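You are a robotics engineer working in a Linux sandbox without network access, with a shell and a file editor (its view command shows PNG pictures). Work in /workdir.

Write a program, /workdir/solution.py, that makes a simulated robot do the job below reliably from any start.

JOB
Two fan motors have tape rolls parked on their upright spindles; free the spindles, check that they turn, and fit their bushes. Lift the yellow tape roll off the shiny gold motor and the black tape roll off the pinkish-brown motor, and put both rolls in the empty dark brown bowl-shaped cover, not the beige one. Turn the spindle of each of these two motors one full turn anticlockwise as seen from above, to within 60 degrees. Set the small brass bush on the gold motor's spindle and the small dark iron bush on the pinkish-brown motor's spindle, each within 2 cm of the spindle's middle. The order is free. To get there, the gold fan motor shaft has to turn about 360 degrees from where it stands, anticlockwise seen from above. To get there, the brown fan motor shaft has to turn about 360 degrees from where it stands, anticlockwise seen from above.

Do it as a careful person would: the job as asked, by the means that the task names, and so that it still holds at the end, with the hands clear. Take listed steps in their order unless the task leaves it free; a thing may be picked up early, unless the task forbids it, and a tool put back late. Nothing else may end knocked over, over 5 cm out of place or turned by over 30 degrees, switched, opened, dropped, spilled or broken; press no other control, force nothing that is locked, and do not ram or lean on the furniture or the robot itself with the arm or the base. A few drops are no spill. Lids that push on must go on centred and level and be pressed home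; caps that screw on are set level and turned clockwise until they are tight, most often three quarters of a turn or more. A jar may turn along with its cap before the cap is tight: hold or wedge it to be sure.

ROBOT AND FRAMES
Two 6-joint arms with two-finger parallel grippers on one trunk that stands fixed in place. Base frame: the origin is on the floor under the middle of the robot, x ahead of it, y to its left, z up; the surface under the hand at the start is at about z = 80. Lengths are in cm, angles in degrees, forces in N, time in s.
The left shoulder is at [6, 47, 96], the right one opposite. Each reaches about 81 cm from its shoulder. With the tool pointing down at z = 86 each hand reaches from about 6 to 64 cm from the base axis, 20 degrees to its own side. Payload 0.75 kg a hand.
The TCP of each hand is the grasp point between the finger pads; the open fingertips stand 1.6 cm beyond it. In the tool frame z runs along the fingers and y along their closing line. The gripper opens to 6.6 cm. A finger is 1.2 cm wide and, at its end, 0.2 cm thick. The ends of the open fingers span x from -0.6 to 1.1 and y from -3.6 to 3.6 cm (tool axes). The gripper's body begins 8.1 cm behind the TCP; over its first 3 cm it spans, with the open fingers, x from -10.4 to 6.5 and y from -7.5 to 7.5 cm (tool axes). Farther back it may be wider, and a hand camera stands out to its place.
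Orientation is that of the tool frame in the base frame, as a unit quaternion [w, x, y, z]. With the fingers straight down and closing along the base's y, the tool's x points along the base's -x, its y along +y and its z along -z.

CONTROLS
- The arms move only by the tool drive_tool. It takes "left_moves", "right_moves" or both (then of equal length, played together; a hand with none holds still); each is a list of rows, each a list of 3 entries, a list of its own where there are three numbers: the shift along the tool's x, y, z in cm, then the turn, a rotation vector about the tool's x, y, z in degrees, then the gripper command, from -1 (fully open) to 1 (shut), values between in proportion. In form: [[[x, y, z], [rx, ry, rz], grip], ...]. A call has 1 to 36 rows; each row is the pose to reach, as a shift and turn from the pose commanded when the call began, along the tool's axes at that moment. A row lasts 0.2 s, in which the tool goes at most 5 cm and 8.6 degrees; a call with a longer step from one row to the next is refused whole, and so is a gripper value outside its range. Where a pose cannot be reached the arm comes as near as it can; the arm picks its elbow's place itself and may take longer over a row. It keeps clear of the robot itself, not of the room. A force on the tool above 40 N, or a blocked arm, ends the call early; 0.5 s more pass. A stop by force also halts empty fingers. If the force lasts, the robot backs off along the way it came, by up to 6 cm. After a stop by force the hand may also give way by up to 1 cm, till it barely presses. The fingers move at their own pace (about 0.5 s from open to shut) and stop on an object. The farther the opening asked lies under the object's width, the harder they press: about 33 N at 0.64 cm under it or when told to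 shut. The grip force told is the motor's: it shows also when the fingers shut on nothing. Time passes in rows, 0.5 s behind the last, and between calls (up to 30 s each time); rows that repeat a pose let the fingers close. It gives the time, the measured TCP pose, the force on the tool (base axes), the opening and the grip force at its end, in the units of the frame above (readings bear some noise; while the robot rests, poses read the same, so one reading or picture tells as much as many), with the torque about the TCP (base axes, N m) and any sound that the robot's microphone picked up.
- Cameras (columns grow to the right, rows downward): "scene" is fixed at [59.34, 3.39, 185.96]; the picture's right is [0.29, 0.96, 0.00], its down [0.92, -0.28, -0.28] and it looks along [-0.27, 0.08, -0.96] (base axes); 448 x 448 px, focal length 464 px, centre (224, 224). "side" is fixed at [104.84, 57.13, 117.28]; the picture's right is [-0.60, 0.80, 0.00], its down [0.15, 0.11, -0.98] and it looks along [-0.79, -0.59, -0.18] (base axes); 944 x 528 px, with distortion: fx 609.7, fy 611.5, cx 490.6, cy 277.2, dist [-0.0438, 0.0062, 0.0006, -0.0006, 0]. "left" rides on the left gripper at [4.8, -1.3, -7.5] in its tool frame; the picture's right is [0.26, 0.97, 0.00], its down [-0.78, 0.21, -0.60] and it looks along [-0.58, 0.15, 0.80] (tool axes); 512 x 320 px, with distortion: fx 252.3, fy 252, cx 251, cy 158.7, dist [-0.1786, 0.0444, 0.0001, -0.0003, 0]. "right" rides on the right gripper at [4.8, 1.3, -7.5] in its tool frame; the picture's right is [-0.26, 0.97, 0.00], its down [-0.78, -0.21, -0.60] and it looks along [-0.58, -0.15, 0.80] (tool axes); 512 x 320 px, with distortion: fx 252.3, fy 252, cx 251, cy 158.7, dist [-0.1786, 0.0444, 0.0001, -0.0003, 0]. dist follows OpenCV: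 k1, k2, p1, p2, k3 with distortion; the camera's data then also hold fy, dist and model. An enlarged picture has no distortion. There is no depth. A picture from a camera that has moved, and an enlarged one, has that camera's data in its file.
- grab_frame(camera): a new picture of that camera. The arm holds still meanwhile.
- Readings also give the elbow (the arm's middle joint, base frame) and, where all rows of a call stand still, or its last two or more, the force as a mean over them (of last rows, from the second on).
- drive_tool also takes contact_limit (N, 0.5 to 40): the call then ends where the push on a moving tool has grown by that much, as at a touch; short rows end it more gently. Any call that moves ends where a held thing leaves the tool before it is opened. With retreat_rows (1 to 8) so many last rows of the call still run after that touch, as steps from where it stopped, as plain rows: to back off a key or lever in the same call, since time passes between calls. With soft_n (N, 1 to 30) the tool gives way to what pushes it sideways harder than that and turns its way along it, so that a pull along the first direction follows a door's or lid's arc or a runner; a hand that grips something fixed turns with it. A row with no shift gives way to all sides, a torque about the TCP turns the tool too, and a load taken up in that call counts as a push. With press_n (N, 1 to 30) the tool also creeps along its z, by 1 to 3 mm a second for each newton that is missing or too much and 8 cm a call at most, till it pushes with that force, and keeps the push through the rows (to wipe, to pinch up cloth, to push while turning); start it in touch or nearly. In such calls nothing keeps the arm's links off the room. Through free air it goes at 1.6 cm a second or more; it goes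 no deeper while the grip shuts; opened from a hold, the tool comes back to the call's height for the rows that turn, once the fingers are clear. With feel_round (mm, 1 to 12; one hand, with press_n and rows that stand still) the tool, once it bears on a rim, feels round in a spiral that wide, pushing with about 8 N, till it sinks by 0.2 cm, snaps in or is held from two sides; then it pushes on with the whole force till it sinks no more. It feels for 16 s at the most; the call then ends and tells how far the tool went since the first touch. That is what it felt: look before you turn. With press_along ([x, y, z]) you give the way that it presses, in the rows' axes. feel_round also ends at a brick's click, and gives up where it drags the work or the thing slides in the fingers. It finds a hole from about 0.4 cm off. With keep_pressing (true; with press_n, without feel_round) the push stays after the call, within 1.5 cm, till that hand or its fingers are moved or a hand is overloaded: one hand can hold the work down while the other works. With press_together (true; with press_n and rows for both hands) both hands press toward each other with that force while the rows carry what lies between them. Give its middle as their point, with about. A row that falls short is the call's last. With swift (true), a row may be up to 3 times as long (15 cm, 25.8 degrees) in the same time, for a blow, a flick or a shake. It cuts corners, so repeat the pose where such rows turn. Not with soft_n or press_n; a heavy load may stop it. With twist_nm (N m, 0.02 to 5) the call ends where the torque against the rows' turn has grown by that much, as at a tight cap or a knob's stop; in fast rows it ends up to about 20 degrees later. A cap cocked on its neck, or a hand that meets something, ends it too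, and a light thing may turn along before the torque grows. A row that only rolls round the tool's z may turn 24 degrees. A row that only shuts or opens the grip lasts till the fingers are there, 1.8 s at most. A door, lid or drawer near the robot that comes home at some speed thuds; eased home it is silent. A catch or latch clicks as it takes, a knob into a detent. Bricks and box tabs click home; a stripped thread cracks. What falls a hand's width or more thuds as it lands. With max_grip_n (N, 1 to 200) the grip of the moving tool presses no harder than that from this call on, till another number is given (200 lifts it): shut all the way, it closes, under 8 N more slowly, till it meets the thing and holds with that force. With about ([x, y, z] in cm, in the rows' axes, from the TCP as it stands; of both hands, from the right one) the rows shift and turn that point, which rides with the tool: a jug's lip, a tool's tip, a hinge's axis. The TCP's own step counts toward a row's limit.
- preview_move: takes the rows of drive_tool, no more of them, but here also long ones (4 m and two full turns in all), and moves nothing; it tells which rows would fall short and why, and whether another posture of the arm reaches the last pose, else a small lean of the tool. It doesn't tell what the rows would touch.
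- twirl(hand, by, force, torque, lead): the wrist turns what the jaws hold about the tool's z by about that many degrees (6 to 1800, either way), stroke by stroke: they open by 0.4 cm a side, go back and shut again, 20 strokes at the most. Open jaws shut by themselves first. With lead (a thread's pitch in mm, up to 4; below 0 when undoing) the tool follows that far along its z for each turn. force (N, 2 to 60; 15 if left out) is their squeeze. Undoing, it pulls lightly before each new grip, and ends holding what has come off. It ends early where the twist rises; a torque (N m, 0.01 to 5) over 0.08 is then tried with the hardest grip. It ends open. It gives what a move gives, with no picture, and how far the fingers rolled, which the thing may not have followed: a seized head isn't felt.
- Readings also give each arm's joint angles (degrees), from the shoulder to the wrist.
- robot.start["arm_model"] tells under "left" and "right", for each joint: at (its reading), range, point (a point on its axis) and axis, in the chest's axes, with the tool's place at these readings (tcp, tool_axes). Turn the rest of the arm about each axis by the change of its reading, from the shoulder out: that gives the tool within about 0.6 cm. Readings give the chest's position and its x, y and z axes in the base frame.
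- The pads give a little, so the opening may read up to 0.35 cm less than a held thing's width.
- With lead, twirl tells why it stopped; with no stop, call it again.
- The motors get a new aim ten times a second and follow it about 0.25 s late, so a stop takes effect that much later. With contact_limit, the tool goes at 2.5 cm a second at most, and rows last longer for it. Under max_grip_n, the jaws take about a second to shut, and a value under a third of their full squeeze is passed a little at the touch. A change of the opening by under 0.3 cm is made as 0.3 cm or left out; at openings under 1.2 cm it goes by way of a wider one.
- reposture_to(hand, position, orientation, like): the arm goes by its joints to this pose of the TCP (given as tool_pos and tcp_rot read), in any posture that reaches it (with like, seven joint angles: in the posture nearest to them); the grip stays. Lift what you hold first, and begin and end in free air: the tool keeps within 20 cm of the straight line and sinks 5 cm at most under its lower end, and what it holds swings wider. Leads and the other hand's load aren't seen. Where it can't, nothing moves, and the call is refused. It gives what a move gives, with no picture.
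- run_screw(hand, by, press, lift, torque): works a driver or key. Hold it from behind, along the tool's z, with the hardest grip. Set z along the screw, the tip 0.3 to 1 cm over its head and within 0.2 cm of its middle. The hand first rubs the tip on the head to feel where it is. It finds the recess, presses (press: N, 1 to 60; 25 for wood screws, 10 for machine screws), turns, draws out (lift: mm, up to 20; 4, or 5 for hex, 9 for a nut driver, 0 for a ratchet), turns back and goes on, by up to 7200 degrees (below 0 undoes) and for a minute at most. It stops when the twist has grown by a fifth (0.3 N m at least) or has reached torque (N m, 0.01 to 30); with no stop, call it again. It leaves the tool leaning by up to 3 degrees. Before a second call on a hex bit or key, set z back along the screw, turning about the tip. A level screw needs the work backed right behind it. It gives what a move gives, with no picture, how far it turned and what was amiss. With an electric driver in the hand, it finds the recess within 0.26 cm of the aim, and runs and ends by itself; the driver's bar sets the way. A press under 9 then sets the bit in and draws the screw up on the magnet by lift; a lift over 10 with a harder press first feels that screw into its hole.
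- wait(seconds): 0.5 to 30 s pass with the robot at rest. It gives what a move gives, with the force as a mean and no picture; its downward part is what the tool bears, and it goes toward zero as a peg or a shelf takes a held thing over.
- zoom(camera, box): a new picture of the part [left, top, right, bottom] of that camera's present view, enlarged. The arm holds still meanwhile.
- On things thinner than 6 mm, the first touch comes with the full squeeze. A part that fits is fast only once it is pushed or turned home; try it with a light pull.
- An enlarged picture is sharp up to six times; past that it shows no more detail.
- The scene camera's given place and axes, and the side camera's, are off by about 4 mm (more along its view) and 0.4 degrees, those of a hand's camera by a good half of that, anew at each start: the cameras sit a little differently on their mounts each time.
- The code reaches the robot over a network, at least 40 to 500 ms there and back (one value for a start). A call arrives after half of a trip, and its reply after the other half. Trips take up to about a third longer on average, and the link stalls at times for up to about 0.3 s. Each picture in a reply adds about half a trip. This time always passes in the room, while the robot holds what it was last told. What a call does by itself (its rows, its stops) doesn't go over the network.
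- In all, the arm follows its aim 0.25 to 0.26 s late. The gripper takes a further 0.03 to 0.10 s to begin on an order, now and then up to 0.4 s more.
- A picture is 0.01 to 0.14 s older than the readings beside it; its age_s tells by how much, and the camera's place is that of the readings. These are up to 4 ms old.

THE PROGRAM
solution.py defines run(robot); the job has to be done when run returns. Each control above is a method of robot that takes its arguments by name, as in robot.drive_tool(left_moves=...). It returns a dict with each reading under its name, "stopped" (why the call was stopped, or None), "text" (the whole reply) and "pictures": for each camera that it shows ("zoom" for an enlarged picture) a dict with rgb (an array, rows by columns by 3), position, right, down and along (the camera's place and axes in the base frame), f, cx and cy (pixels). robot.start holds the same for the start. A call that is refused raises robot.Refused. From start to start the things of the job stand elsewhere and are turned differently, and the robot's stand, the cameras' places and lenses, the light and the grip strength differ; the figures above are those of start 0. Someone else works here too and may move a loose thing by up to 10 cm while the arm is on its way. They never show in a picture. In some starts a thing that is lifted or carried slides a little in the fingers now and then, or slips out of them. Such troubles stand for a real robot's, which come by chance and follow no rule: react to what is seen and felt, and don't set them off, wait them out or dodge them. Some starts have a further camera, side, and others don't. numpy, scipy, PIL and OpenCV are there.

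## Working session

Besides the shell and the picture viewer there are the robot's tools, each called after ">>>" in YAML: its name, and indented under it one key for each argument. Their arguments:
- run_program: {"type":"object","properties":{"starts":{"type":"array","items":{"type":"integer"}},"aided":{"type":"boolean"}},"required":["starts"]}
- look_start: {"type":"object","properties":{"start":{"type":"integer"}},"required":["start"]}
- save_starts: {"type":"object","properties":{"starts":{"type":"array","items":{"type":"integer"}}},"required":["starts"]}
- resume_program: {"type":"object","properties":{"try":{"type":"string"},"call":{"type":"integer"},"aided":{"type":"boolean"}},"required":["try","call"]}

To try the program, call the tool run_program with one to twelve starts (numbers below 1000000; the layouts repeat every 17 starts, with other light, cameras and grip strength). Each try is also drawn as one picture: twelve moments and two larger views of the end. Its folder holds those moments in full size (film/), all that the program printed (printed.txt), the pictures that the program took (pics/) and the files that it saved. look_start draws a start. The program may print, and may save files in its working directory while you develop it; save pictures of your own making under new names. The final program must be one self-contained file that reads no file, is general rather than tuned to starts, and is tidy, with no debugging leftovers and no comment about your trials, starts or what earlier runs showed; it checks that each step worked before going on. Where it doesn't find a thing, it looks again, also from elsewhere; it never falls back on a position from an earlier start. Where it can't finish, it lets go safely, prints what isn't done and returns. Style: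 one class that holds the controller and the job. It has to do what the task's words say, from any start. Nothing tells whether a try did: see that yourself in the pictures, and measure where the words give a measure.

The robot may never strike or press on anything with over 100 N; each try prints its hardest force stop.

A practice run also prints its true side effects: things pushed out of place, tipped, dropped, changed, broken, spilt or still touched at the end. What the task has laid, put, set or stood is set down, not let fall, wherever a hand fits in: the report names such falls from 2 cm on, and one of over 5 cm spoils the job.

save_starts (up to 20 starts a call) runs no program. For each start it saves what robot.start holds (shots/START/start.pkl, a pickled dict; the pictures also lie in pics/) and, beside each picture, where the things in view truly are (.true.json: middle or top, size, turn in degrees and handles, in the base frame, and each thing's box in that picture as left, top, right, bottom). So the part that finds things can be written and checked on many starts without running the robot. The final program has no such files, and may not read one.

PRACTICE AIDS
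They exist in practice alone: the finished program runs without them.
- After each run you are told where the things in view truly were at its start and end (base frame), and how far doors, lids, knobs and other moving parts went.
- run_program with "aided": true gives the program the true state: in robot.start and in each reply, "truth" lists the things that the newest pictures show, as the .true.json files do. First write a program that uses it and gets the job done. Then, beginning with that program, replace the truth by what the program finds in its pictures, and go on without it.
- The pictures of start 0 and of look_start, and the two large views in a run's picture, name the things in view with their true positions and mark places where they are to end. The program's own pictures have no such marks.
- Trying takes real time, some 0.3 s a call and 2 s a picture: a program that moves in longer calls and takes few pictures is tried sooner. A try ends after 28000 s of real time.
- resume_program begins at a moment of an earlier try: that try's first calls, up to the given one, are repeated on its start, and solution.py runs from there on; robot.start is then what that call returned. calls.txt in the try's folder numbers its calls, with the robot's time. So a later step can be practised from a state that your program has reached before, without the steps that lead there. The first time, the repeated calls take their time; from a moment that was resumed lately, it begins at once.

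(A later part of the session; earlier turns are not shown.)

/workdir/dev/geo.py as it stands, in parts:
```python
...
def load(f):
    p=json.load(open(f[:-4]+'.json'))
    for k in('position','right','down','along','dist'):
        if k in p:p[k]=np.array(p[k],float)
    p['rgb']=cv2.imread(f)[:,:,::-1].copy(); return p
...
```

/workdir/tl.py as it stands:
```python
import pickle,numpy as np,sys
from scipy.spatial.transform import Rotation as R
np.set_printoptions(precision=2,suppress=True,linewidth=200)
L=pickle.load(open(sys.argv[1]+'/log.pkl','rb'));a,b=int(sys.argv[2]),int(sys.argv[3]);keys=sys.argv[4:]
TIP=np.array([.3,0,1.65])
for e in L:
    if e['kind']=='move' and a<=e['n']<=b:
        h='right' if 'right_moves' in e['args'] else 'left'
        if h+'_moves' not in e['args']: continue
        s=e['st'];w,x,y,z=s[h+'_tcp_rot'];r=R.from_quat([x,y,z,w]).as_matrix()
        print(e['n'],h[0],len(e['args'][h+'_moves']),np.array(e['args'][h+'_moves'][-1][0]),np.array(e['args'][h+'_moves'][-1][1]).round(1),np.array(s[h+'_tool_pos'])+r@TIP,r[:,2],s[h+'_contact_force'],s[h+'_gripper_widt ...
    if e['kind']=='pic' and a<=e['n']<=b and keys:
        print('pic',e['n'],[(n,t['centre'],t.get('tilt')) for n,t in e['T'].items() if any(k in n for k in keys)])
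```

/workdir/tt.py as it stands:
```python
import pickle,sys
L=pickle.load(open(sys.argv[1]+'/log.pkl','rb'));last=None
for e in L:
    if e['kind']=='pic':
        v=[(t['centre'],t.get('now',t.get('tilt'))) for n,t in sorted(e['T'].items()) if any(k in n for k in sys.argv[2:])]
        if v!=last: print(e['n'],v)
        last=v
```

```bash
cd /workdir && cat dev/hooks.py dev/build.sh dev/x3.py dev/x1.py; cat dev/fv.py dev/tl.py dev/tt.py; ls runs
```

```text
import pickle as _pk
_LOG = []
_NOTES = open('notes.txt', 'w')
def _fmt(t):
    if isinstance(t, np.ndarray): return '['+' '.join('%.2f' % x if abs(x)<100 else '%.0f' % x for x in t.ravel())+']'
    if isinstance(t, float): return '%.2f' % t
    return str(t)
def _note(self, *things):
    print('[%d %.0fs]' % (self._n, self.now['time']), *map(_fmt, things), file=_NOTES, flush=True)
SpindleJob.note = _note
SpindleJob._n = 0
_call = SpindleJob.call
_T = {}
def _c(self, control, **args):
    r = _call(self, control, **args); self._n += 1
    for t in r.get('truth', []): _T[t['name']] = t
    if r.get('stopped'): self.note('STOP', r['stopped'])
    if control not in ('zoom', 'grab_frame'):
        _LOG.append(dict(kind='move', n=self._n, control=control, args=args, lag={h: v.copy() for h, v in self.lag.items()}, st={k: v for k, v in r.items() if k not in ('pictures', 'truth')}, T={t['name']: t for t in r.get('truth', [])}))
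    return r
SpindleJob.call = _c
_picture = SpindleJob.picture
def _p(self, camera, *a, **k):
    pic = _picture(self, camera, *a, **k); pic['n'] = self._n; pic['camera'] = camera
    _LOG.append(dict(kind='pic', n=self._n, camera=camera, pic={k: v for k, v in pic.items() if k not in ('colour', 'tone', 'gx', 'gy', 'clear')}, T=dict(_T), opening=self.opening(camera) if camera in self.SIDES else None))
    return pic
SpindleJob.picture = _p
_fit = fit
def fit(pic, shape, centre, axis, slack, tilt):
    r = _fit(pic, shape, centre, axis, slack, tilt)
    _LOG.append(dict(kind='fit', n=pic.get('n'), shape=shape, guess=(centre, axis, slack, tilt), result=None if r is None else dict(r), clear=np.packbits(pic['clear'] > 0.5)))
    return r
def run(robot):
    job = SpindleJob(robot)
    try: job.run()
    finally: _pk.dump(_LOG, open('log.pkl', 'wb'))
#!/bin/bash
cd /workdir/dev
if [ "$1" = final ]; then cat head.py vision.py job.py > ../solution.py; else cat head.py vision.py job.py hooks.py $1 > ../solution.py; fi
cat head.py vision.py job.py > sol.py
python3 -c "import ast;ast.parse(open('../solution.py').read())"


def run(robot):
    job=SpindleJob(robot); self=job
    rnd=np.random.default_rng(int(abs(robot.start['left_tool_pos'][0])*100))
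    R=[]
    def side(hand):
        motor,_,bush=self.SIDES[hand]
        self.stow_roll(hand)
        S={'sp':self.view_motor(hand,motor)[0]}
        shape=self.spindle_shape(motor); top=shape['height']; spindle=S['sp']
        towards=self.heading(hand,spindle['centre'])
        pose=self.where[bush]; heading=self.heading(hand,pose['centre'])
        self.travel(hand,pose['centre']-3*level(heading)+12*UP,attitude(heading,0),BENCH+12)
        pose=self.need(self.spot(self.picture(hand),bush,{'centre':pose['centre'],'axis':spindle['axis']},12,tilt=1),bush)
        heading=self.heading(hand,pose['centre'])
        lean=max(self.lean_for(hand,pose['centre']+3*UP),self.lean_for(hand,spindle['centre']+2.4*level(towards)+(top+1.6)*UP))
        self.travel(hand,pose['centre']+6*UP,attitude(heading,lean),BENCH+7)
        self.pick(hand,bush,pose,heading,lean,3.0)
        self.in_hand(hand,self.picture(hand,self.tip(hand),5))
        self.travel(hand,*self.carrying(hand,spindle['centre']+2.4*level(towards)+(top+1.2)*spindle['axis'],spindle['axis'],towards),spindle['centre'][2]+top+1.2)
        def look(span=0):
            sp=S['sp']
            pic=self.picture(hand,sp['centre']+(0.55*top+0.3)*UP+(1.0*level(towards) if span else 0),8.5)
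            b=self.in_hand(hand,pic)
            sp=S['sp']=self.need(self.spot(pic,motor,sp,span,tilt=1.0 if span else 0.3,shape=shape),motor)
            if b is None: return None
            d=b['centre']-sp['centre']-top*sp['axis']; out=unit(level(towards)-sp['axis']*(level(towards)@sp['axis'])); sd=np.cross(sp['axis'],out)
            return np.array([d@out,d@sd,d@sp['axis'],np.degrees(b['axis']@out),np.degrees(b['axis']@sd),self.held[hand]['centre'][2],b['match'],sp['match']])
        def at(gap,off=np.zeros(3),tilt=np.zeros(3)):
            sp=S['sp']
            return self.carrying(hand,sp['centre']+(top+gap)*sp['axis']+off,unit(sp['axis']+np.radians(1)*tilt),towards)
        look(1.2)
        self.move(hand,*at(0.9),within=0.5,pace=1.0); look()
        for k in range(10):
            off=np.r_[rnd.normal(size=2)*(0.08 if k>3 else 0),0]
            low=level(towards+(0,90,180,270)[k%4]); th=7*low
            self.move(hand,*at(0.5,off+0.3*low,th),within=0.4,pace=0.4)
            a=look()
            path=[at(g,off+0.3*low,th) for g in np.linspace(a[2],-0.3,5)[1:]]
            path+=[at(-0.3-0.15*t,off+(0.3-0.6*t)*low,th) for t in np.linspace(0,1,7)[1:]]
            path+=[at(-0.45-0.6*t,off-0.3*(1-t)*low,th*(1-t)) for t in np.linspace(0,1,8)[1:]]
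            self.follow(hand,path,learn=False)
            f=self.now[hand+'_contact_force'][2]; last=look()
            R.append((hand,k,a,last)); self.note('TRIAL',hand,k%4,a[:5],'->',last,f)
            if last is not None and last[2]<-0.3 and abs(last[3])<8 and (last[5]>2.2 or abs(np.degrees(self.held[hand]['axis'][0])+lean)>6):
                self.follow(hand,self.line(hand,*at(-top+0.1),pace=0.6),learn=False)
                self.release(hand,4.0)
                sp=S['sp']; self.move(hand,self.tip(hand)+UP*(top+0.5))
                self.pick(hand,bush,dict(sp),towards,lean,top+0.8)
            elif k>7 and last[2]<-0.3:
                self.follow(hand,self.line(hand,*at(-top+0.1),pace=0.6),learn=False); self.note('END',look())
                self.release(hand,4.0); self.move(hand,self.tip(hand)+UP*(top+0.5)); return
            else: self.move(hand,self.tip(hand)+UP*(0.9-(last[2] if last is not None else 0)),within=0.5,pace=0.6)
            look()
    try:
        for hand in self.SIDES: self.park(hand)
        for name in ("gold motor", "brown motor", "cover", "brass bush", "iron bush"): self.survey(name, (SHAPES[name].get("level", 0),))
        for hand in self.SIDES:
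            try: side(hand)
            except RuntimeError as e: self.note('TROUBLE',e); self.held[hand]=None
            self.park(hand)
    finally: _pk.dump(_LOG, open('log.pkl', 'wb')); _pk.dump(R, open('R.pkl', 'wb'))


def run(robot):
    st=_pk.load(open('/workdir/shots/0/start.pkl','rb'))
    class R: pass
    now=robot.start
    r=R(); r.start=st
    job=SpindleJob(r); job.robot=robot
    h='left'; job.grip[h]=1.0
    job.call('wait',seconds=0.5)
    job.mount_error[h]=np.array([0.2,0.02,0.04])
    job.held[h]={'name':'brass bush','centre':np.array([.33,.01,2.23]),'axis':unit([-0.006,0.005,-1])}
    job.picture(h)
    sp={'centre':np.array([53.27,29.58,86.45]),'axis':unit([np.radians(.92),np.radians(3.25),1])}
    shape=job.spindle_shape('gold motor')
    towards=job.heading(h,sp['centre'])
    def stroke(tip,axes,kind):
        out=level(towards); side=np.cross(UP,out)
        start,rot=job.tip(h),job.pose(h)[1]
        def P(up,a,b): return tip+up*UP, Rotation.from_rotvec(a*out+b*side,degrees=True).as_matrix()@axes
        if kind==0: path=[P(2,1.2,1.2),P(4,2.5,2.5),P(4,2.5,2.5),P(3.7,1.2,1.2),P(3.3,0,0),P(2.4,0,0),P(1.5,0,0),P(.8,0,0),P(.3,0,0),P(0,0,0),P(0,0,0)]
        if kind==1: path=[P(2,1.2,-1.2),P(4,2.5,-2.5),P(4,2.5,-2.5),P(3.7,1.2,-1.2),P(3.3,0,0),P(2.4,0,0),P(1.5,0,0),P(.8,0,0),P(.3,0,0),P(0,0,0),P(0,0,0)]
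        if kind==2: path=[P(2,1.2,1.2),P(4,2.5,2.5),P(4,2.5,2.5)]+[P(4*t,2.5*t*t,2.5*t*t) for t in np.linspace(1,0,13)[1:]]+[P(0,0,0)]
        job.follow(h,path)
    try:
        job.move(h,*job.carrying(h,sp['centre']+5*sp['axis'],sp['axis'],towards),within=2)
        rnd=np.random.default_rng(1)
        for kind in (0,1,2):
            for k in range(7):
                d=np.zeros(3) if k<4 else np.r_[rnd.normal(size=2)*.1,0]
                tip,axes=job.carrying(h,sp['centre']+4.5*sp['axis']+d,sp['axis'],towards)
                stroke(tip,axes,kind)
                job.note(kind,k,'err',job.tip(h)-tip,Rotation.from_matrix(job.pose(h)[1]@axes.T).as_rotvec(degrees=True),job.now[h+'_joint angles'])
            pic=job.picture(h,job.tip(h)-2.2*UP,8)
            job.in_hand(h,pic); job.spot(pic,'gold motor',sp,0,tilt=1,shape=shape)
    finally: _pk.dump(_LOG, open('log.pkl', 'wb'))
"""fv.py out cols W run:n ... : logged pictures with their fits drawn"""
import sys,pickle,cv2,numpy as np
sys.path.insert(0,'/workdir/dev');import sol,glob
out,cols,W=sys.argv[1],int(sys.argv[2]),int(sys.argv[3]);ims=[];C={}
for a in sys.argv[4:]:
    r,ns=a.split(':');r=glob.glob('/workdir/runs/'+r+'*')[0] if '_' not in r else '/workdir/runs/'+r
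    if r not in C: C[r]=pickle.load(open(r+'/log.pkl','rb'))
    for n in map(int,ns.split(',')):
        p=[e for e in C[r] if e['kind']=='pic' and e['n']<=n][-1];n=p['n'];p=p['pic'];k=W/p['rgb'].shape[1]
        im=cv2.resize(p['rgb'][:,:,::-1],None,fx=k,fy=k,interpolation=cv2.INTER_CUBIC);best={}
        for e in C[r]:
            if e['kind']=='fit' and e['n']==n and e['result']:
                key=e['shape']['radius']
                if key not in best or e['result']['match']>best[key]['result']['match']: best[key]=e
        for i,e in enumerate(best.values()):
            f=e['result'];uv=sol.project(p,sol.outline(e['shape'],f['centre'],f['axis'],p['position'])[0])*k;col=[(0,255,0),(0,255,255),(255,255,0)][i%3]
            for u in uv[np.isfinite(uv).all(1)]: cv2.circle(im,(int(u[0]),int(u[1])),1,col,-1)
            cv2.putText(im,'r%.1f m%.2f v%.2f'%(e['shape']['radius'],f['match'],f['in_view']),(3,32+16*i),0,.5,col)
        cv2.putText(im,'%s %d'%(r.split('/')[-1],n),(3,14),0,.5,(0,255,0));ims.append(im)
H=max(i.shape[0] for i in ims);ims=[np.pad(i,((0,H-i.shape[0]),(0,W-i.shape[1]),(0,0))) for i in ims]
while len(ims)%cols: ims.append(np.zeros_like(ims[0]))
cv2.imwrite(out,np.vstack([np.hstack(ims[i:i+cols]) for i in range(0,len(ims),cols)]))
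002_start0
003_start0
004_start1
004_start12
004_start3
004_start4
005_start0
006_start0
007_start3
008_start3
008_start4
010_start3
010_start4
011_start3
011_start4cat: dev/tl.py: No such file or directory
cat: dev/tt.py: No such file or directory
```

```bash
cd /workdir && ls . dev; cat tl.py tt.py mz.py 2>/dev/null | head -60; cat runs/011_start3/notes.txt | cut -c1-220 | head -120
```

```text
.:
dev
mont.py
mz.py
pics
runs
shots
solution.py
start0
tl.py
tt.py

dev:
build.sh
c1.py
calib.py
e1.py
e2.py
fv.py
g1.py
g2.py
g3.py
g4.py
g5.py
g6.py
g7.py
g8.py
g9.py
geo.py
head.py
hooks.py
job.py
job_v1.py
k2.py
kin.py
lib0.py
off.npy
s1.py
shapes.py
sol.py
vis.py
vision.py
x1.py
x2.py
x3.py
import pickle,numpy as np,sys
from scipy.spatial.transform import Rotation as R
np.set_printoptions(precision=2,suppress=True,linewidth=200)
L=pickle.load(open(sys.argv[1]+'/log.pkl','rb'));a,b=int(sys.argv[2]),int(sys.argv[3]);keys=sys.argv[4:]
TIP=np.array([.3,0,1.65])
for e in L:
    if e['kind']=='move' and a<=e['n']<=b:
        h='right' if 'right_moves' in e['args'] else 'left'
        if h+'_moves' not in e['args']: continue
        s=e['st'];w,x,y,z=s[h+'_tcp_rot'];r=R.from_quat([x,y,z,w]).as_matrix()
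        print(e['n'],h[0],len(e['args'][h+'_moves']),np.array(e['args'][h+'_moves'][-1][0]),np.array(e['args'][h+'_moves'][-1][1]).round(1),np.array(s[h+'_tool_pos'])+r@TIP,r[:,2],s[h+'_contact_force'],s[h+'_gripper_width'],s['stopped'] or '')
    if e['kind']=='pic' and a<=e['n']<=b and keys:
        print('pic',e['n'],[(n,t['centre'],t.get('tilt')) for n,t in e['T'].items() if any(k in n for k in keys)])
import pickle,sys
L=pickle.load(open(sys.argv[1]+'/log.pkl','rb'));last=None
for e in L:
    if e['kind']=='pic':
        v=[(t['centre'],t.get('now',t.get('tilt'))) for n,t in sorted(e['T'].items()) if any(k in n for k in sys.argv[2:])]
        if v!=last: print(e['n'],v)
        last=v
import sys,glob,cv2,numpy as np
out=sys.argv[1]; cols=int(sys.argv[2]); W=int(sys.argv[3]); fs=sys.argv[4:]
ims=[]
for f in fs:
    im=cv2.imread(f); h,w=im.shape[:2]
    im=cv2.resize(im,(W,int(round(h*W/w))),interpolation=cv2.INTER_AREA if W<w else cv2.INTER_CUBIC)
    cv2.putText(im,'/'.join(f.split('/')[1::2])[-34:],(3,14),0,0.45,(0,255,0),1)
    ims.append(im)
H=max(i.shape[0] for i in ims)
ims=[np.pad(i,((0,H-i.shape[0]),(0,0),(0,0))) for i in ims]
while len(ims)%cols: ims.append(np.zeros_like(ims[0]))
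cv2.imwrite(out,np.vstack([np.hstack(ims[i:i+cols]) for i in range(0,len(ims),cols)]))
[4 6s] survey gold motor [54.00 31.00 86.40] 0.74 [219 181 135] 97.00
[6 6s] survey brown motor [48.90 -11.30 88.40] 0.73 [134 101 94.12] 97.00
[8 6s] survey cover [31.44 6.92 80.00] 0.69 [110 90.51 88.43] 97.00
[10 6s] survey brass bush [37.17 18.04 80.00] 0.64 [200 165 113] 97.00
[13 6s] survey iron bush [23.59 -12.70 80.00] 0.69 [91.34 80.17 68.55] 97.00
[16 15s] calibrate right [-0.11 -0.34 0.03] 0.87
[17 15s] spot brown motor [48.63 -12.07 88.38] [-2.01 0.32] 0.68 0.93 [133 108 102] 83.00
[17 15s] spot black roll [48.73 -12.00 88.15] [-1.97 0.50] 0.72 1.00 [68.10 67.88 71.73] 83.00
[20 19s] spot black roll [48.09 -11.45 88.40] [-0.68 -0.97] 0.82 0.97 [64.29 64.79 68.19] 83.00
[24 22s] spot black roll [48.04 -11.52 88.37] [-0.56 -0.83] 0.80 1.00 [69.62 69.77 73.13] 83.00
[28 28s] gripped black roll 5.84
[30 30s] spot black roll [47.88 -11.54 91.42] [-0.22 -1.05] 0.75 0.83 [64.34 63.90 67.46] 100.00
[30 30s] in hand [0.47 -0.01 1.82] [-19.37 -0.28]
[33 34s] spot black roll [29.11 2.03 87.97] [-2.05 0.73] 0.77 0.83 [56.39 50.36 55.39] 71.00
[33 34s] in hand [0.47 -0.01 1.82] [-19.20 -0.35]
[33 34s] TROUBLE the cover is not where it was
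[38 44s] calibrate left [0.01 -0.26 0.06] 0.76
[39 44s] spot gold motor [53.14 29.73 86.22] [0.63 0.87] 0.62 0.93 [244 222 188] 87.00
[39 44s] spot yellow roll [53.21 29.72 86.20] [0.62 0.83] 0.68 1.00 [189 178 94.58] 87.00
[42 47s] spot yellow roll [53.50 30.28 86.34] [1.45 0.87] 0.69 1.00 [170 159 73.04] 87.00
[46 50s] spot yellow roll [53.42 30.27 86.40] [1.70 1.14] 0.75 1.00 [166 157 70.84] 87.00
[49 55s] gripped yellow roll 3.61
[51 57s] spot yellow roll [53.68 30.15 90.04] [2.08 1.79] 0.60 0.75 [166 158 70.28] 91.00
[51 57s] in hand [0.05 -0.04 1.83] [0.69 0.71]
[54 63s] spot yellow roll [33.83 12.05 87.95] [-0.99 0.62] 0.67 0.75 [148 135 58.00] 75.00
[54 63s] in hand [0.08 -0.02 1.81] [0.20 -0.08]
[54 63s] spot cover [30.21 6.44 79.79] [0.44 1.65] 0.60 0.31 [99.03 84.03 84.03] 75.00
[56 67s] placed [0.12 0.03 0.20] [3.1, -3.6, 9.1]
[62 77s] calibrate left [0.02 -0.26 0.06] 0.77
[63 77s] spot gold motor [53.12 29.75 86.27] [0.72 1.06] 0.60 0.95 [248 226 190] 88.00
[65 80s] spot brass bush [36.11 17.27 79.35] [0.58 0.75] 0.59 1.00 [177 153 109] 75.00
[70 85s] spot brass bush [36.39 17.59 79.93] [1.19 0.11] 0.85 1.00 [216 188 135] 75.00
[72 86s] spot brass bush [36.39 17.58 79.97] [1.24 0.22] 0.84 1.00 [186 161 113] 75.00
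[75 90s] gripped brass bush 2.48
[77 92s] spot brass bush [36.51 17.49 82.99] [1.17 0.67] 0.82 0.78 [136 118 86.64] 75.00
[77 92s] in hand [0.17 -0.01 1.86] [0.47 0.36]
[80 96s] spot brass bush [55.36 29.01 90.06] [1.67 1.20] 0.77 0.74 [129 110 77.61] 75.00
[80 96s] in hand [0.18 -0.01 1.84] [0.26 0.66]
[80 96s] spot gold motor [53.52 30.39 86.37] [0.98 1.10] 0.81 0.72 [218 193 160] 75.00
[82 98s] spot brass bush [53.54 30.42 90.12] [1.18 1.03] 0.78 0.75 [125 109 78.21] 75.00
[82 98s] in hand [0.18 -0.01 1.84] [0.26 0.38]
[82 98s] spot gold motor [53.41 30.27 86.34] [0.91 1.17] 0.83 0.41 [231 205 164] 75.00
[84 100s] spot brass bush [53.68 30.41 89.54] [7.86 -0.95] 0.77 0.75 [136 120 87.20] 75.00
[84 100s] in hand [0.18 -0.02 1.84] [0.19 0.79]
[84 100s] spot gold motor [53.42 30.26 86.39] [1.07 1.62] 0.82 0.35 [241 210 166] 75.00
[86 104s] spot brass bush [53.42 30.35 88.37] [2.78 0.51] 0.76 0.73 [134 117 84.89] 75.00
[86 104s] in hand [0.21 -0.00 1.82] [-1.86 -0.07]
[86 104s] spot gold motor [53.41 30.31 86.37] [0.88 1.17] 0.81 0.32 [234 208 172] 75.00
[86 104s] TRIAL left 0 [0.17 0.13 0.15 7.26 -0.06] -> [-0.02 -0.00 -1.00 2.02 0.03 1.82 0.76 0.81] -0.60
[88 106s] spot brass bush [53.35 30.36 90.02] [2.96 0.70] 0.78 0.74 [143 126 90.95] 75.00
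[88 106s] in hand [0.20 -0.00 1.83] [-1.83 0.14]
[88 106s] spot gold motor [53.37 30.26 86.37] [0.81 1.16] 0.84 0.40 [245 219 179] 75.00
[90 108s] spot brass bush [53.35 30.47 89.88] [3.25 7.93] 0.76 0.74 [119 105 75.00] 75.00
[90 108s] in hand [0.20 -0.00 1.83] [-1.77 0.06]
[90 108s] spot gold motor [53.43 30.21 86.42] [0.34 1.36] 0.82 0.39 [223 193 151] 75.00
[92 113s] spot brass bush [53.41 30.29 88.31] [0.72 1.23] 0.75 0.73 [130 114 81.73] 75.00
[92 113s] in hand [0.21 -0.01 1.83] [-2.04 0.18]
[92 113s] spot gold motor [53.37 30.29 86.33] [0.64 0.91] 0.81 0.32 [232 208 174] 75.00
[92 113s] TRIAL left 1 [-0.16 0.13 0.46 0.46 7.18] -> [0.02 -0.03 -1.02 -0.03 0.33 1.83 0.75 0.81] 3.70
[94 115s] spot brass bush [53.40 30.29 90.11] [0.41 1.13] 0.78 0.74 [127 111 80.13] 75.00
[94 115s] in hand [0.20 -0.00 1.83] [-1.60 -0.01]
[94 115s] spot gold motor [53.35 30.26 86.35] [0.70 0.97] 0.83 0.43 [224 199 159] 75.00
[96 116s] spot brass bush [53.23 30.55 90.00] [-5.40 3.37] 0.79 0.74 [125 110 78.57] 75.00
[96 116s] in hand [0.21 -0.00 1.82] [-1.80 0.14]
[96 116s] spot gold motor [53.38 30.32 86.31] [0.62 0.59] 0.79 0.42 [254 244 220] 75.00
[98 121s] spot brass bush [53.43 30.32 88.19] [0.77 0.44] 0.75 0.73 [127 111 79.84] 75.00
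[98 121s] in hand [0.21 -0.01 1.83] [-2.07 0.17]
[98 121s] spot gold motor [53.39 30.31 86.34] [0.78 0.81] 0.81 0.32 [223 199 167] 75.00
[98 121s] TRIAL left 2 [-0.24 0.12 0.68 -6.60 0.55] -> [0.02 -0.01 -1.15 0.11 -0.36 1.83 0.75 0.81] -2.40
[100 123s] spot brass bush [53.43 30.27 90.37] [0.46 0.46] 0.78 0.74 [137 121 86.66] 75.00
[100 123s] in hand [0.20 -0.01 1.83] [-1.71 0.02]
[100 123s] spot gold motor [53.36 30.24 86.32] [0.83 0.93] 0.84 0.43 [241 217 182] 75.00
[102 125s] spot brass bush [53.25 30.14 89.68] [-1.47 -5.76] 0.77 0.74 [149 133 96.51] 75.00
[102 125s] in hand [0.20 0.00 1.83] [-1.73 -0.10]
[102 125s] spot gold motor [53.32 30.33 86.27] [1.13 0.62] 0.84 0.38 [239 217 185] 75.00
[104 129s] spot brass bush [53.45 30.05 89.26] [0.99 1.51] 0.74 0.74 [144 126 91.51] 75.00
[104 129s] in hand [0.21 -0.01 1.83] [-2.37 0.36]
[104 129s] spot gold motor [53.49 30.29 86.33] [0.89 0.88] 0.82 0.40 [246 216 177] 75.00
[104 129s] TRIAL left 3 [-0.05 -0.26 0.40 -0.24 -6.88] -> [0.02 -0.29 -0.08 -0.12 0.62 1.83 0.74 0.82] 19.10
[106 131s] spot brass bush [53.34 30.16 90.20] [0.75 1.56] 0.78 0.74 [137 120 86.42] 75.00
[106 131s] in hand [0.22 -0.01 1.81] [-2.07 0.13]
[106 131s] spot gold motor [53.46 30.25 86.32] [0.70 0.89] 0.82 0.41 [242 215 175] 75.00
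[108 132s] spot brass bush [53.72 30.26 89.81] [7.35 -1.33] 0.79 0.74 [137 120 87.20] 75.00
[108 132s] in hand [0.21 -0.01 1.83] [-2.09 0.23]
[108 132s] spot gold motor [53.42 30.22 86.41] [0.91 1.38] 0.80 0.39 [228 199 160] 75.00
[110 137s] spot brass bush [53.34 30.03 89.28] [0.04 2.42] 0.75 0.74 [151 133 96.42] 75.00
[110 137s] in hand [0.21 -0.01 1.83] [-2.01 0.37]
[110 137s] spot gold motor [53.47 30.29 86.32] [0.73 0.94] 0.81 0.38 [255 235 200] 75.00
[110 137s] TRIAL left 0 [0.24 0.05 0.40 6.99 -0.31] -> [-0.06 -0.35 -0.04 -1.16 1.16 1.83 0.75 0.81] 5.30
[112 139s] spot brass bush [53.44 30.21 90.26] [-0.17 2.53] 0.76 0.74 [138 120 87.08] 75.00
[112 139s] in hand [0.21 -0.01 1.81] [-1.83 0.31]
[112 139s] spot gold motor [53.44 30.23 86.33] [0.67 0.93] 0.82 0.42 [250 227 192] 75.00
[114 140s] spot brass bush [53.37 30.52 89.93] [3.11 7.84] 0.77 0.74 [120 105 75.69] 75.00
[114 140s] in hand [0.21 -0.01 1.83] [-1.95 0.29]
[114 140s] spot gold motor [53.50 30.20 86.42] [0.36 1.24] 0.83 0.37 [223 195 157] 75.00
[116 145s] spot brass bush [53.61 30.44 89.25] [-1.78 2.08] 0.76 0.73 [134 118 84.63] 75.00
[116 145s] in hand [0.20 -0.01 1.81] [-0.63 0.71]
[116 145s] spot gold motor [53.50 30.26 86.31] [0.63 0.83] 0.84 0.40 [248 222 187] 75.00
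[116 145s] TRIAL left 1 [-0.23 0.18 0.52 0.32 7.15] -> [0.03 0.15 -0.05 -2.70 0.34 1.81 0.76 0.84] 19.60
[118 146s] spot brass bush [53.58 30.23 90.20] [-1.83 1.81] 0.78 0.74 [127 112 79.86] 75.00
[118 146s] in hand [0.21 -0.01 1.79] [-0.57 0.37]
[118 146s] spot gold motor [53.48 30.20 86.32] [0.68 0.82] 0.82 0.43 [246 224 191] 75.00
[120 148s] spot brass bush [52.99 30.15 89.86] [-6.04 3.27] 0.76 0.74 [118 103 72.97] 75.00
[120 148s] in hand [0.20 -0.01 1.81] [-0.62 0.48]
[120 148s] spot gold motor [53.53 30.23 86.30] [0.61 0.54] 0.81 0.36 [244 239 219] 75.00
[122 153s] spot brass bush [53.68 29.87 89.27] [-1.16 0.68] 0.76 0.74 [125 109 78.54] 75.00
[122 153s] in hand [0.20 -0.01 1.81] [-0.50 0.18]
[122 153s] spot gold motor [53.57 30.23 86.31] [0.78 0.80] 0.83 0.41 [231 211 178] 75.00
[122 153s] TRIAL left 2 [-0.50 -0.30 0.56 -7.18 0.28] -> [0.20 -0.35 -0.05 -1.78 -0.78 1.81 0.76 0.83] 6.90
[124 154s] spot brass bush [53.70 29.82 90.21] [-0.85 0.94] 0.78 0.74 [135 118 85.00] 75.00
[124 154s] in hand [0.20 -0.01 1.79] [-0.52 0.47]
[124 154s] spot gold motor [53.53 30.19 86.30] [0.79 0.87] 0.81 0.44 [251 227 192] 75.00
[126 156s] spot brass bush [53.43 29.93 89.71] [-1.62 -5.72] 0.79 0.74 [147 130 94.67] 75.00
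[126 156s] in hand [0.20 -0.00 1.82] [-0.55 0.32]
[126 156s] spot gold motor [53.49 30.24 86.27] [1.14 0.68] 0.84 0.38 [242 219 188] 75.00
[128 160s] spot brass bush [53.62 29.93 89.24] [0.30 0.76] 0.78 0.74 [141 123 88.96] 75.00
[128 160s] in hand [0.21 -0.01 1.80] [-0.90 0.16]
[128 160s] spot gold motor [53.65 30.23 86.30] [0.91 0.88] 0.83 0.40 [254 224 185] 75.00
[128 160s] TRIAL left 3 [0.00 -0.38 0.43 -0.39 -6.95] -> [0.05 -0.35 -0.07 -0.53 -0.33 1.80 0.78 0.83] 18.80
[130 162s] spot brass bush [53.64 29.90 90.17] [0.33 1.27] 0.77 0.74 [119 104 74.27] 75.00
```

View /workdir/start0/pics/000_scene.png

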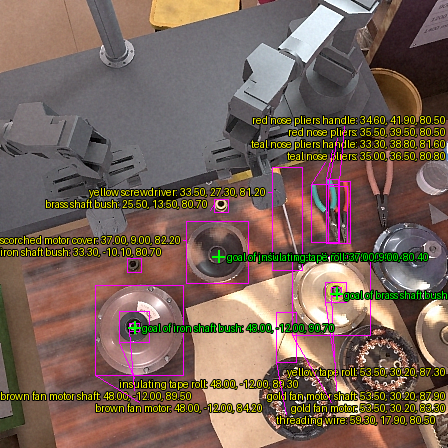

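View /workdir/start0/pics/000_side.png

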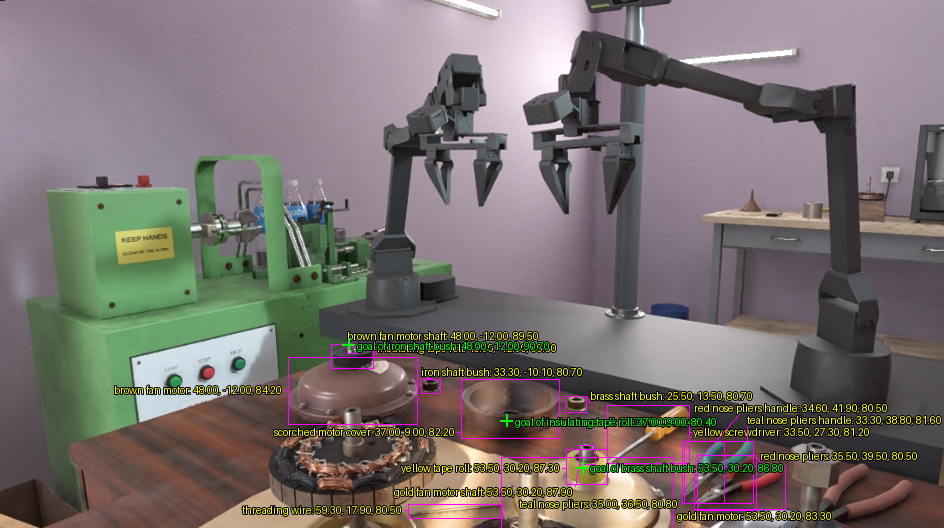

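```bash
cd /workdir && cp dev/job.py dev/job_v2.py && python3 - <<'E'
import pickle,numpy as np
np.set_printoptions(precision=2,suppress=True,linewidth=200)
s=pickle.load(open('shots/0/start.pkl','rb'))
m=s['arm_model']['left']
for k,v in m.items(): print(k,np.array(v).tolist())
for r in ('011_start3','011_start4'):
    L=pickle.load(open('runs/'+r+'/log.pkl','rb'))
    M=[e for e in L if e['kind']=='move']
    for e in M[20::25]: print(e['n'],e['lag']['left'].ravel(),e['lag']['right'].ravel())
    T=[e for e in L if e['kind']=='pic'][-1]['T']
    for n,t in T.items():
        if 'roll' in n or 'scorched' in n: print(t)
E
python3 - <<'E'
import json,glob
t=json.load(open(glob.glob('/workdir/shots/0/pics/*scene.true.json')[0]))
for x in (t if isinstance(t,list) else t['things']): print(x['name'],x.get('centre'),x.get('size'))
E
```

```text
at [49.97, 7.28, 0.0, 68.75, -0.05, 104.52, 49.93]
range [[-175.0, 175.0], [-104.0, 70.0], [0.0, 0.0], [2.0, 178.0], [-175.0, 175.0], [-105.0, 126.0], [-175.0, 175.0]]
point [[6.0, 47.0, -4.8], [6.0, 47.0, 0.0], [6.0, 47.0, 0.0], [12.25, 39.57, 29.0], [24.73, 24.7, 33.83], [30.97, 17.27, 36.24], [30.91, 17.36, 25.77]]
axis [[0.0, 0.0, -1.0], [0.7657, 0.6432, 0.0], [0.0, 0.0, 0.0], [0.7657, 0.6432, 0.0], [-0.6242, 0.7431, -0.2413], [0.7656, 0.6434, 0.0008], [0.0057, -0.008, 1.0]]
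slides [False, False, False, False, False, False, False]
tcp [30.87, 17.43, 16.27]
tool_axes [[-1.0, -0.0004, 0.0049], [-0.0004, 1.0, 0.008], [-0.0049, 0.008, -1.0]]
40 [ 0.25 -1.7  -0.7  -0.46 -0.08  0.21  0.26  0.63  0.35 -0.2   0.2   0.2 ] [ 0.4  -1.33 -0.58 -0.45 -0.46  0.21  0.13  0.72  0.45  0.16  0.36  0.06]
74 [-0.17 -1.78 -0.3  -0.22 -0.19 -0.17  0.13  0.54  0.47  0.11  0.13  0.14] [ 0.4  -1.33 -0.58 -0.45 -0.46  0.21  0.13  0.72  0.45  0.16  0.36  0.06]
121 [-0.03 -2.1  -0.41 -0.63 -0.38  0.14  0.28  0.33  0.51 -0.11  0.21  0.49] [ 0.4  -1.33 -0.58 -0.45 -0.46  0.21  0.13  0.72  0.45  0.16  0.36  0.06]
{'name': 'yellow tape roll', 'centre': [28.6, 3.4, 82.1], 'size': [4.0, 4.0, 1.8], 'yaw': 168.0, 'tilt': 16, 'foot_top_z': [80.5, 83.7]}
{'name': 'insulating tape roll', 'centre': [27.3, -39.5, 112.6], 'size': [6.0, 5.7, 1.8], 'yaw': -107.0, 'tilt': 18, 'foot_top_z': [110.4, 114.7]}
{'name': 'scorched motor cover', 'centre': [30.3, 5.9, 82.2], 'size': [14.0, 13.3, 4.5], 'yaw': 2.0, 'tilt': 0, 'foot_top_z': [80.0, 84.5]}
38 [ 0.25 -1.7  -0.57 -0.57 -0.13  0.2   0.15  0.61  0.35  0.2   0.2   0.2 ] [-0.04 -1.88 -0.24 -0.42 -0.39 -0.35  0.11  0.85  0.46  0.33 -0.01  0.47]
{'name': 'yellow tape roll', 'centre': [39.7, 13.8, 89.0], 'size': [4.0, 4.0, 1.8], 'yaw': 171.0, 'tilt': 2, 'foot_top_z': [88.0, 90.0]}
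{'name': 'insulating tape roll', 'centre': [37.6, 10.9, 82.3], 'size': [6.0, 5.7, 1.8], 'yaw': -68.0, 'tilt': 6, 'foot_top_z': [81.0, 83.7]}
{'name': 'scorched motor cover', 'centre': [37.0, 9.0, 82.2], 'size': [14.0, 13.3, 4.5], 'yaw': -90.0, 'tilt': 0, 'foot_top_z': [80.0, 84.5]}
yellow tape roll [53.5, 30.2, 87.3] [4.0, 4.0, 1.8]
cover None [7.1, 7.1]
insulating tape roll [48.0, -12.0, 89.3] [6.0, 5.7, 1.8]
gold fan motor shaft [53.5, 30.2, 87.9] None
brown fan motor shaft [48.0, -12.0, 89.5] None
brass shaft bush [25.5, 13.5, 80.7] [3.2, 3.2, 1.4]
gold fan motor [53.5, 30.2, 83.3] [17.2, 17.2, 6.1]
iron shaft bush [33.3, -10.1, 80.7] [3.2, 3.2, 1.4]
brown fan motor [48.0, -12.0, 84.2] [19.0, 19.0, 8.4]
scorched motor cover [37.0, 9.0, 82.2] [14.0, 13.3, 4.5]
yellow screwdriver [33.5, 27.3, 81.2] [2.5, 2.5, 26.5]
teal nose pliers [35.0, 36.5, 80.8] [15.0, 3.4, 1.2]
teal nose pliers handle [33.3, 38.8, 81.6] None
red nose pliers [35.5, 39.5, 80.5] [15.2, 3.2, 1.0]
red nose pliers handle [34.6, 41.9, 80.5] None
threading wire [59.3, 17.9, 80.5] [8.3, 9.7, 0.6]
```

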